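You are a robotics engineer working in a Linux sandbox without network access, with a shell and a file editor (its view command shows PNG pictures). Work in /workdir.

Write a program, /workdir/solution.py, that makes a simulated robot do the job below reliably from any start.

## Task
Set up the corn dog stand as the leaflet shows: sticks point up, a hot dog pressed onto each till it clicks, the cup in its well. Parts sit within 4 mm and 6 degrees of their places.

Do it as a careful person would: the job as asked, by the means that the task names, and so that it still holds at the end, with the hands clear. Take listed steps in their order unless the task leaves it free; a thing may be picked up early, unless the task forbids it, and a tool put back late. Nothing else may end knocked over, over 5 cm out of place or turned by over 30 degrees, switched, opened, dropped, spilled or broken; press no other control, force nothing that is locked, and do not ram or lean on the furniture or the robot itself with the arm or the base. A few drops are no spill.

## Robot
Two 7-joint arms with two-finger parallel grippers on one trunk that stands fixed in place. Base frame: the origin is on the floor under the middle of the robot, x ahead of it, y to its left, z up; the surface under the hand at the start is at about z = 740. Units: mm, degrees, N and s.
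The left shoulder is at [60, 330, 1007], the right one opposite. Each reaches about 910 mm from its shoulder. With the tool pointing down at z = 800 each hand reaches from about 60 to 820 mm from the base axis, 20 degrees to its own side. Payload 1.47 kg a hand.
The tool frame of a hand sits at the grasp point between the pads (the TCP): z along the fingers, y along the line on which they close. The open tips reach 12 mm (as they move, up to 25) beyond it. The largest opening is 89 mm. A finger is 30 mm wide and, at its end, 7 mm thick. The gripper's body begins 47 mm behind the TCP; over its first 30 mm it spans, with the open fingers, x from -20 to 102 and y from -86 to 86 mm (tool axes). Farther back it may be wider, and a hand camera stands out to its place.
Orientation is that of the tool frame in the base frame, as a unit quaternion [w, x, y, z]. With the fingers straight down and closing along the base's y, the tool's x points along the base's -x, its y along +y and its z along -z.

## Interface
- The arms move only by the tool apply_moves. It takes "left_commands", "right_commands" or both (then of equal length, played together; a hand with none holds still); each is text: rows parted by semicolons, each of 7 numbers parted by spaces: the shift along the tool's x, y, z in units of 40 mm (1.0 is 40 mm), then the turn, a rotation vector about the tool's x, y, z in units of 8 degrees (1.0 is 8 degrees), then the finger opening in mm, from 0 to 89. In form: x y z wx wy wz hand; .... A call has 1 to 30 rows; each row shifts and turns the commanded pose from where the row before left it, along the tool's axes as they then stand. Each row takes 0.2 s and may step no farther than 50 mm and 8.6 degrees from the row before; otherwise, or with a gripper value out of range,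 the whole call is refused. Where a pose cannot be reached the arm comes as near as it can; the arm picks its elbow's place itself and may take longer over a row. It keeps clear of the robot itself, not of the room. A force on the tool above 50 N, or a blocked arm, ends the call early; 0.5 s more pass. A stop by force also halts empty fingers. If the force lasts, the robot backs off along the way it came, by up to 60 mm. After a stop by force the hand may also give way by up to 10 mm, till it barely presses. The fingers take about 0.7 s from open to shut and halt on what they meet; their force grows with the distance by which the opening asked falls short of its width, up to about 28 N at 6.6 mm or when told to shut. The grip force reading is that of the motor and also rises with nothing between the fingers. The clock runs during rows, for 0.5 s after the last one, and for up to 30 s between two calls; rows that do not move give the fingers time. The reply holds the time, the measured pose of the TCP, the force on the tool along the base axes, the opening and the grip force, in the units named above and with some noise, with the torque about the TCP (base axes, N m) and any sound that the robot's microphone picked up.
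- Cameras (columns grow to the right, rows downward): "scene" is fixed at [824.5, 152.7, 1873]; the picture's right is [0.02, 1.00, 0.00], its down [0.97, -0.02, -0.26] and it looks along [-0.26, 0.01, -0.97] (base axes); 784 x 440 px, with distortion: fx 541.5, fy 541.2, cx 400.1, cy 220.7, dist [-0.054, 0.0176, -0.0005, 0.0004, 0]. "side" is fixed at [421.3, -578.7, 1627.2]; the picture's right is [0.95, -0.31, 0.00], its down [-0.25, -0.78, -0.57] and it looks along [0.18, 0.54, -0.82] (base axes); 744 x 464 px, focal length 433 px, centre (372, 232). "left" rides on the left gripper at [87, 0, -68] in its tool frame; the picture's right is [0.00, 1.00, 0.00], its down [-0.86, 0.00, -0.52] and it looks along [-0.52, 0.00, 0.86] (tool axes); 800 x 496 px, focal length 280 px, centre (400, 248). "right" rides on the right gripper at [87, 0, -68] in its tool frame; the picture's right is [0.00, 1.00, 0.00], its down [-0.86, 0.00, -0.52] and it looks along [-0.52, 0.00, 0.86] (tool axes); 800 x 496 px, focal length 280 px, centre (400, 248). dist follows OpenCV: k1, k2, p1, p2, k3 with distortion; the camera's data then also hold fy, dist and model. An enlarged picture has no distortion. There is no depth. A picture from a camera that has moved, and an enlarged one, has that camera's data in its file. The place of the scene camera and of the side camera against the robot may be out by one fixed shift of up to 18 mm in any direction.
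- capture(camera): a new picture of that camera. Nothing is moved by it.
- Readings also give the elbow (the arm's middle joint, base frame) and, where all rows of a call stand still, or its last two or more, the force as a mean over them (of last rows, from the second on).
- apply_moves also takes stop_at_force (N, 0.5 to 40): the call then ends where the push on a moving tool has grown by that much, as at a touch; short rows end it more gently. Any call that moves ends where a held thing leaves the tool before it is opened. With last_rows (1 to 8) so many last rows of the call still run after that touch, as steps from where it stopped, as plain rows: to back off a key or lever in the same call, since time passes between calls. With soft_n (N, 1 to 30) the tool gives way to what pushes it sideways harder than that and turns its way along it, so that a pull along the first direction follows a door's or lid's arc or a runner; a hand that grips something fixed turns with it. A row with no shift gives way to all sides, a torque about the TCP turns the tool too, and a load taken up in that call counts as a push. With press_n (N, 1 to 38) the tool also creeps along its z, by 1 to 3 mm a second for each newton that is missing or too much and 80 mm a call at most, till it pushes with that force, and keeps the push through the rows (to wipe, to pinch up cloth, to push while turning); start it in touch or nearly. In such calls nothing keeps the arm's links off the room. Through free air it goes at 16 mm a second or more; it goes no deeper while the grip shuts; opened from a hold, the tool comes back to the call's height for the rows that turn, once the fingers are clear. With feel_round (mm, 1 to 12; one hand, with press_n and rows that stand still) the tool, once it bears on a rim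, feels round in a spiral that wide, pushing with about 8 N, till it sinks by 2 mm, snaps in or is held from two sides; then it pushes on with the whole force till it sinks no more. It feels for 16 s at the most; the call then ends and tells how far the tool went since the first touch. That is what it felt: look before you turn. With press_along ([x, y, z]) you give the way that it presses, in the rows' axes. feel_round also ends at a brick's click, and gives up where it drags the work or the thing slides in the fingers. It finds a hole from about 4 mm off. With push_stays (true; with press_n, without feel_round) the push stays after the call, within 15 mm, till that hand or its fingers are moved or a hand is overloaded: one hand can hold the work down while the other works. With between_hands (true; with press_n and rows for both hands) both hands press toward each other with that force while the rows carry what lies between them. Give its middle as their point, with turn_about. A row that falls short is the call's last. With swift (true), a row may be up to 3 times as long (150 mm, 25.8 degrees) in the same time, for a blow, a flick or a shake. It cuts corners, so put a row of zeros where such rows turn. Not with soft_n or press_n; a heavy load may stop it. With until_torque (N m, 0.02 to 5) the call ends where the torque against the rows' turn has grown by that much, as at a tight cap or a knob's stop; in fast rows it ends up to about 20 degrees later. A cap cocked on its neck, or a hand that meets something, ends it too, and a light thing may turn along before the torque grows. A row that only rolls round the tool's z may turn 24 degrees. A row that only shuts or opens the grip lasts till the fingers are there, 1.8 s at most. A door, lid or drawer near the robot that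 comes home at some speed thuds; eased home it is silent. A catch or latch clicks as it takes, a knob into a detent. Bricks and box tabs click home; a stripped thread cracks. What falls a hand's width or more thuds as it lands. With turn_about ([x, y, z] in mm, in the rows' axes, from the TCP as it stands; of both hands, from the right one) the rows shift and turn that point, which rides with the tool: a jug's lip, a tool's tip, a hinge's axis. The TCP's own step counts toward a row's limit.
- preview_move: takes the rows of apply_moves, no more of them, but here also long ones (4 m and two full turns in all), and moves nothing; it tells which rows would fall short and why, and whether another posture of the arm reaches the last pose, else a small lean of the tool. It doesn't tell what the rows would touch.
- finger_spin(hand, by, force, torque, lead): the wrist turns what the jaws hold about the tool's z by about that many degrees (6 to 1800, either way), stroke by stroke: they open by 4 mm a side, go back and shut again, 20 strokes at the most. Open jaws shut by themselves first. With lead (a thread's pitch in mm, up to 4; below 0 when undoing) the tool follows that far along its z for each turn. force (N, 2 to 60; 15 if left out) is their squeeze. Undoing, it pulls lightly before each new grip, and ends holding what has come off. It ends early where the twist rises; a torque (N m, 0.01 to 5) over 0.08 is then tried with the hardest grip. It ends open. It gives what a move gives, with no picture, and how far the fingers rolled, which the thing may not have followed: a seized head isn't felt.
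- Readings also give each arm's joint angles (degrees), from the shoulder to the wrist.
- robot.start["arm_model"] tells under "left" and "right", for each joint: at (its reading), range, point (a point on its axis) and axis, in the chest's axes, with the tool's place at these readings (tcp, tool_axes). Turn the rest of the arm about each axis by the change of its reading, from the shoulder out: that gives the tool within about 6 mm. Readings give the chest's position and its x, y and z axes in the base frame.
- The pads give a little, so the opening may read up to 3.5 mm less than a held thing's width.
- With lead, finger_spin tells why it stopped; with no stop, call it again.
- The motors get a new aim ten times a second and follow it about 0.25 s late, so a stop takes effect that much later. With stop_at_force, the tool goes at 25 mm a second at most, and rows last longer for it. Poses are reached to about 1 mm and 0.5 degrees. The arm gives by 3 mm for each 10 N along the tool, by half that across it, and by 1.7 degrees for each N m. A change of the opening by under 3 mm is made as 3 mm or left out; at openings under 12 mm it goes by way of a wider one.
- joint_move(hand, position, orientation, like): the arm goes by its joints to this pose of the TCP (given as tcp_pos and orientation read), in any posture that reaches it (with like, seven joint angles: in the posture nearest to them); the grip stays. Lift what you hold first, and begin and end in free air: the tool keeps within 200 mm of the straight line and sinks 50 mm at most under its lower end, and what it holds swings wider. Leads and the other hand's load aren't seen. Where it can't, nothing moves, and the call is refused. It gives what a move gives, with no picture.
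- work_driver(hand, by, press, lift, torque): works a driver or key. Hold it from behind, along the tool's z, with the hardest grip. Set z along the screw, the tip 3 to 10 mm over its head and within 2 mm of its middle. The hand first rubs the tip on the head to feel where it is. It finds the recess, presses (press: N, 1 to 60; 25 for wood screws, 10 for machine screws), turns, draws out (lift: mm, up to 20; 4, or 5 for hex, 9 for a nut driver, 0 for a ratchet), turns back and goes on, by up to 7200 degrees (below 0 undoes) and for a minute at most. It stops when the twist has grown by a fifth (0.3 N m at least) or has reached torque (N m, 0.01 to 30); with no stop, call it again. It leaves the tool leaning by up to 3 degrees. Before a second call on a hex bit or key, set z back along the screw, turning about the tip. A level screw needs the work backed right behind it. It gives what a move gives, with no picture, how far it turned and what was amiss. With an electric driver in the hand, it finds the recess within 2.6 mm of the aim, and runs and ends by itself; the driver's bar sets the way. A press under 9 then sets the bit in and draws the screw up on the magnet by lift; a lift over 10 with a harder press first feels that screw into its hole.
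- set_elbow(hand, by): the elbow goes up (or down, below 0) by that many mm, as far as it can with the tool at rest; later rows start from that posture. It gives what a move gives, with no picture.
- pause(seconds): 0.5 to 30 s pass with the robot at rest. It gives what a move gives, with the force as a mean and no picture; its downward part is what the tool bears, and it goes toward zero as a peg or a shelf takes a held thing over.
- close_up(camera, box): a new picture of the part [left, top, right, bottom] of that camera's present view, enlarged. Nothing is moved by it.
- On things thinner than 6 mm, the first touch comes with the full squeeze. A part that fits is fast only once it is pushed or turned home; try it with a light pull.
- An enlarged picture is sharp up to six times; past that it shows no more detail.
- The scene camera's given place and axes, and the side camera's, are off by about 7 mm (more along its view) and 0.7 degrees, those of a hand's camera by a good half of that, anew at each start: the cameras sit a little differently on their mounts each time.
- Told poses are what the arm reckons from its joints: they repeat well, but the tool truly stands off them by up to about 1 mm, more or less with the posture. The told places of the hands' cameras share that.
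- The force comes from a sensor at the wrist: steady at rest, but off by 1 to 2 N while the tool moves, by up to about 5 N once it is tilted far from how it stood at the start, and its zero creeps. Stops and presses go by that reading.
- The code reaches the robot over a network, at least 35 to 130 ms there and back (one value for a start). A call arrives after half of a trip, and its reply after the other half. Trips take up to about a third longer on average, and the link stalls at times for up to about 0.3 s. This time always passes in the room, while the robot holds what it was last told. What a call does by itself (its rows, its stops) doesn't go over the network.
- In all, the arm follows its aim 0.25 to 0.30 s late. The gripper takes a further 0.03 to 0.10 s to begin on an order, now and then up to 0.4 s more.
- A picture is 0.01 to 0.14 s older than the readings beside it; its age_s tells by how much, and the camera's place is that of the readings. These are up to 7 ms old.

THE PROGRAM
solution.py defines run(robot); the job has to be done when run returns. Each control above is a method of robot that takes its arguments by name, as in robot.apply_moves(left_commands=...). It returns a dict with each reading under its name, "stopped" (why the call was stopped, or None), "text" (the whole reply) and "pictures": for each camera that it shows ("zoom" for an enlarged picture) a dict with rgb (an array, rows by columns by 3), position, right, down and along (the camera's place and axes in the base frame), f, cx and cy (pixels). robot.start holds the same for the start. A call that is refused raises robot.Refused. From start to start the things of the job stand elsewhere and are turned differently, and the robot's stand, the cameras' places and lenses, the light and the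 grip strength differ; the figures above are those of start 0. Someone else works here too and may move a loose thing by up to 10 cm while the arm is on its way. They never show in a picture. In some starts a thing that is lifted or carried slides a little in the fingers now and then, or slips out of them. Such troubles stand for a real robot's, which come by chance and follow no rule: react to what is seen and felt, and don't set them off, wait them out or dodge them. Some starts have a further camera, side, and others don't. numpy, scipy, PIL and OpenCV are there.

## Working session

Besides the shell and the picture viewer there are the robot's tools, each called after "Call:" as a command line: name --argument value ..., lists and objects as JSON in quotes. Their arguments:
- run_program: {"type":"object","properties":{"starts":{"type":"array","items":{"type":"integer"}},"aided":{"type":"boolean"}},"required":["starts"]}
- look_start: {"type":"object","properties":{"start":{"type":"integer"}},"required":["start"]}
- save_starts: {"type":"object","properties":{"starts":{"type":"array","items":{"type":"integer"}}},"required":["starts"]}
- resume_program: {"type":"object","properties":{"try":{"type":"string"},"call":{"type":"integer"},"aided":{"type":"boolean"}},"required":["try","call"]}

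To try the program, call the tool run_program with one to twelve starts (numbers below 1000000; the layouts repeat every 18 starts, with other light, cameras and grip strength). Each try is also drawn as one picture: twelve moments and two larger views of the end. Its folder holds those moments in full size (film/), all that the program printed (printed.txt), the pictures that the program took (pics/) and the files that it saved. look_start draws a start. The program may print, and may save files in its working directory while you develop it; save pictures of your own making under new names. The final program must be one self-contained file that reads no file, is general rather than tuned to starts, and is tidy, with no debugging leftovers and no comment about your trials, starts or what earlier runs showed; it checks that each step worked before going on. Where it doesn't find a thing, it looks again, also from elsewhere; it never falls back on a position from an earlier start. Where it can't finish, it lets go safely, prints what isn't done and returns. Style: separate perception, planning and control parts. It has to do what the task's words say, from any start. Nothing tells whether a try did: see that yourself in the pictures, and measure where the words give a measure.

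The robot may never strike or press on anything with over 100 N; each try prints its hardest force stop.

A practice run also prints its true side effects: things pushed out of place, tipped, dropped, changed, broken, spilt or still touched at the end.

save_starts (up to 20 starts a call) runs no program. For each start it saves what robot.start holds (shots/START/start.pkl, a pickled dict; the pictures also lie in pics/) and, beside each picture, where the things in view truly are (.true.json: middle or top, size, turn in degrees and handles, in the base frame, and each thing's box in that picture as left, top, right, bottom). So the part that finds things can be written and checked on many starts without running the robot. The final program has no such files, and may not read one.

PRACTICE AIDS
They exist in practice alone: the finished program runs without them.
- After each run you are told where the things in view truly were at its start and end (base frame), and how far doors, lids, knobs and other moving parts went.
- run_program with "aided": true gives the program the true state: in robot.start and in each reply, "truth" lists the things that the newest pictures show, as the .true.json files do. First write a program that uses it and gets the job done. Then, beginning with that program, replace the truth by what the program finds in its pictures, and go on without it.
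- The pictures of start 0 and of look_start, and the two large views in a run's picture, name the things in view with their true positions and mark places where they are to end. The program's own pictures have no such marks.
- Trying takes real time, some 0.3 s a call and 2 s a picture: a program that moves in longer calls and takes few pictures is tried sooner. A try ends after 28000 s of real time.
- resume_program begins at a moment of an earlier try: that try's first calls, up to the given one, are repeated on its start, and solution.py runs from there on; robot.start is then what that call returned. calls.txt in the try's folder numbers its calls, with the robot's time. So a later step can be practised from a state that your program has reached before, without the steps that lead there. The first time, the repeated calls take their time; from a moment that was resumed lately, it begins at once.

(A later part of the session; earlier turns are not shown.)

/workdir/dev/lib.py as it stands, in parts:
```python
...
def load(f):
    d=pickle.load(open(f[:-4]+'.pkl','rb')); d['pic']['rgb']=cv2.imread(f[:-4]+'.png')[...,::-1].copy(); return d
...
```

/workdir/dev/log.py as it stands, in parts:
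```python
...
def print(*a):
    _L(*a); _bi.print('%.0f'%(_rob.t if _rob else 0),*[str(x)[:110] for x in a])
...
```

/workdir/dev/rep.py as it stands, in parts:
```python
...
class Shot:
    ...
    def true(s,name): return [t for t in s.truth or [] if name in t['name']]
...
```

View /tmp/ends_051.png

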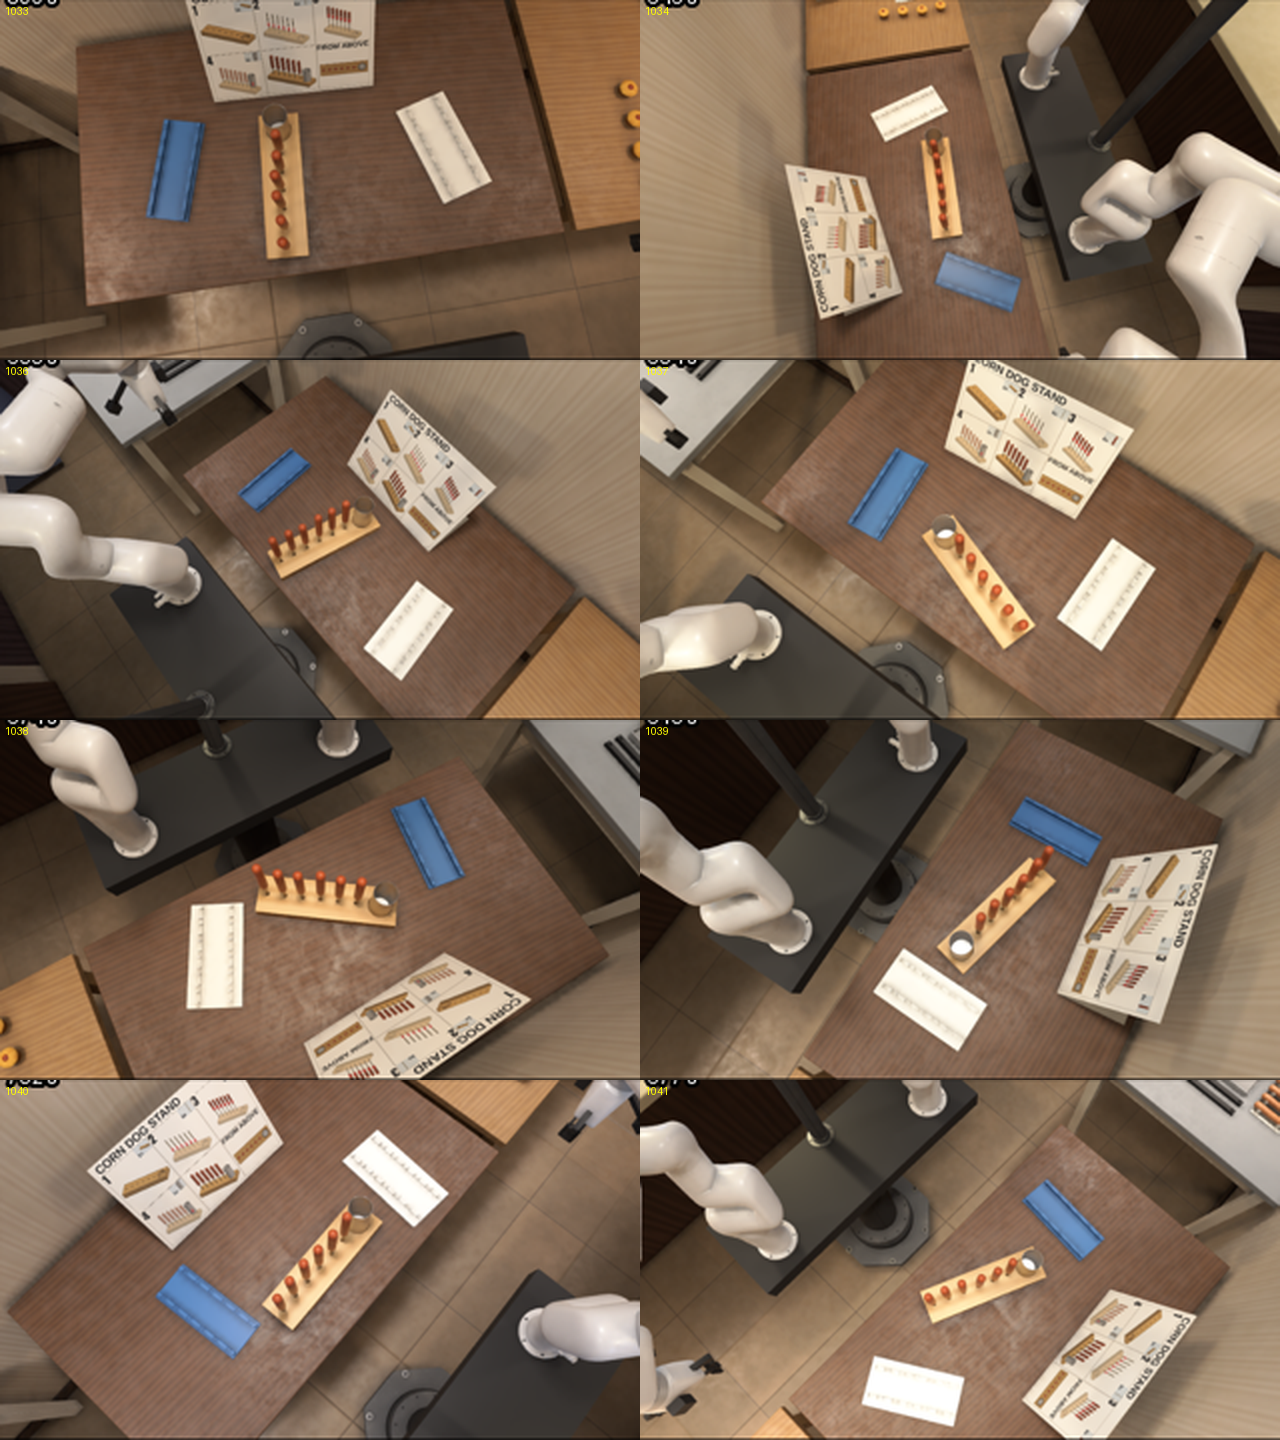

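```bash
cd /workdir && python3 - <<'E'
import json
t=json.load(open('shots/1034/pics/000_scene.true.json'))
items=t if isinstance(t,list) else t.get('things',t)
print([i for i in items if 'block' in json.dumps(i)][:1])
E
rm -rf __pycache__; cmp solution.py runs/051_start1041/solution.py && echo final-unchanged
```

```text
[{'name': 'skewer block', 'centre': [518.0, 67.0, 758.0], 'size': [360.0, 100.0, 36.0], 'yaw': -93.0, 'tilt': 0, 'foot_top_z': [740.0, 776.0], 'box': [344, 168, 395, 295]}]
final-unchanged
```

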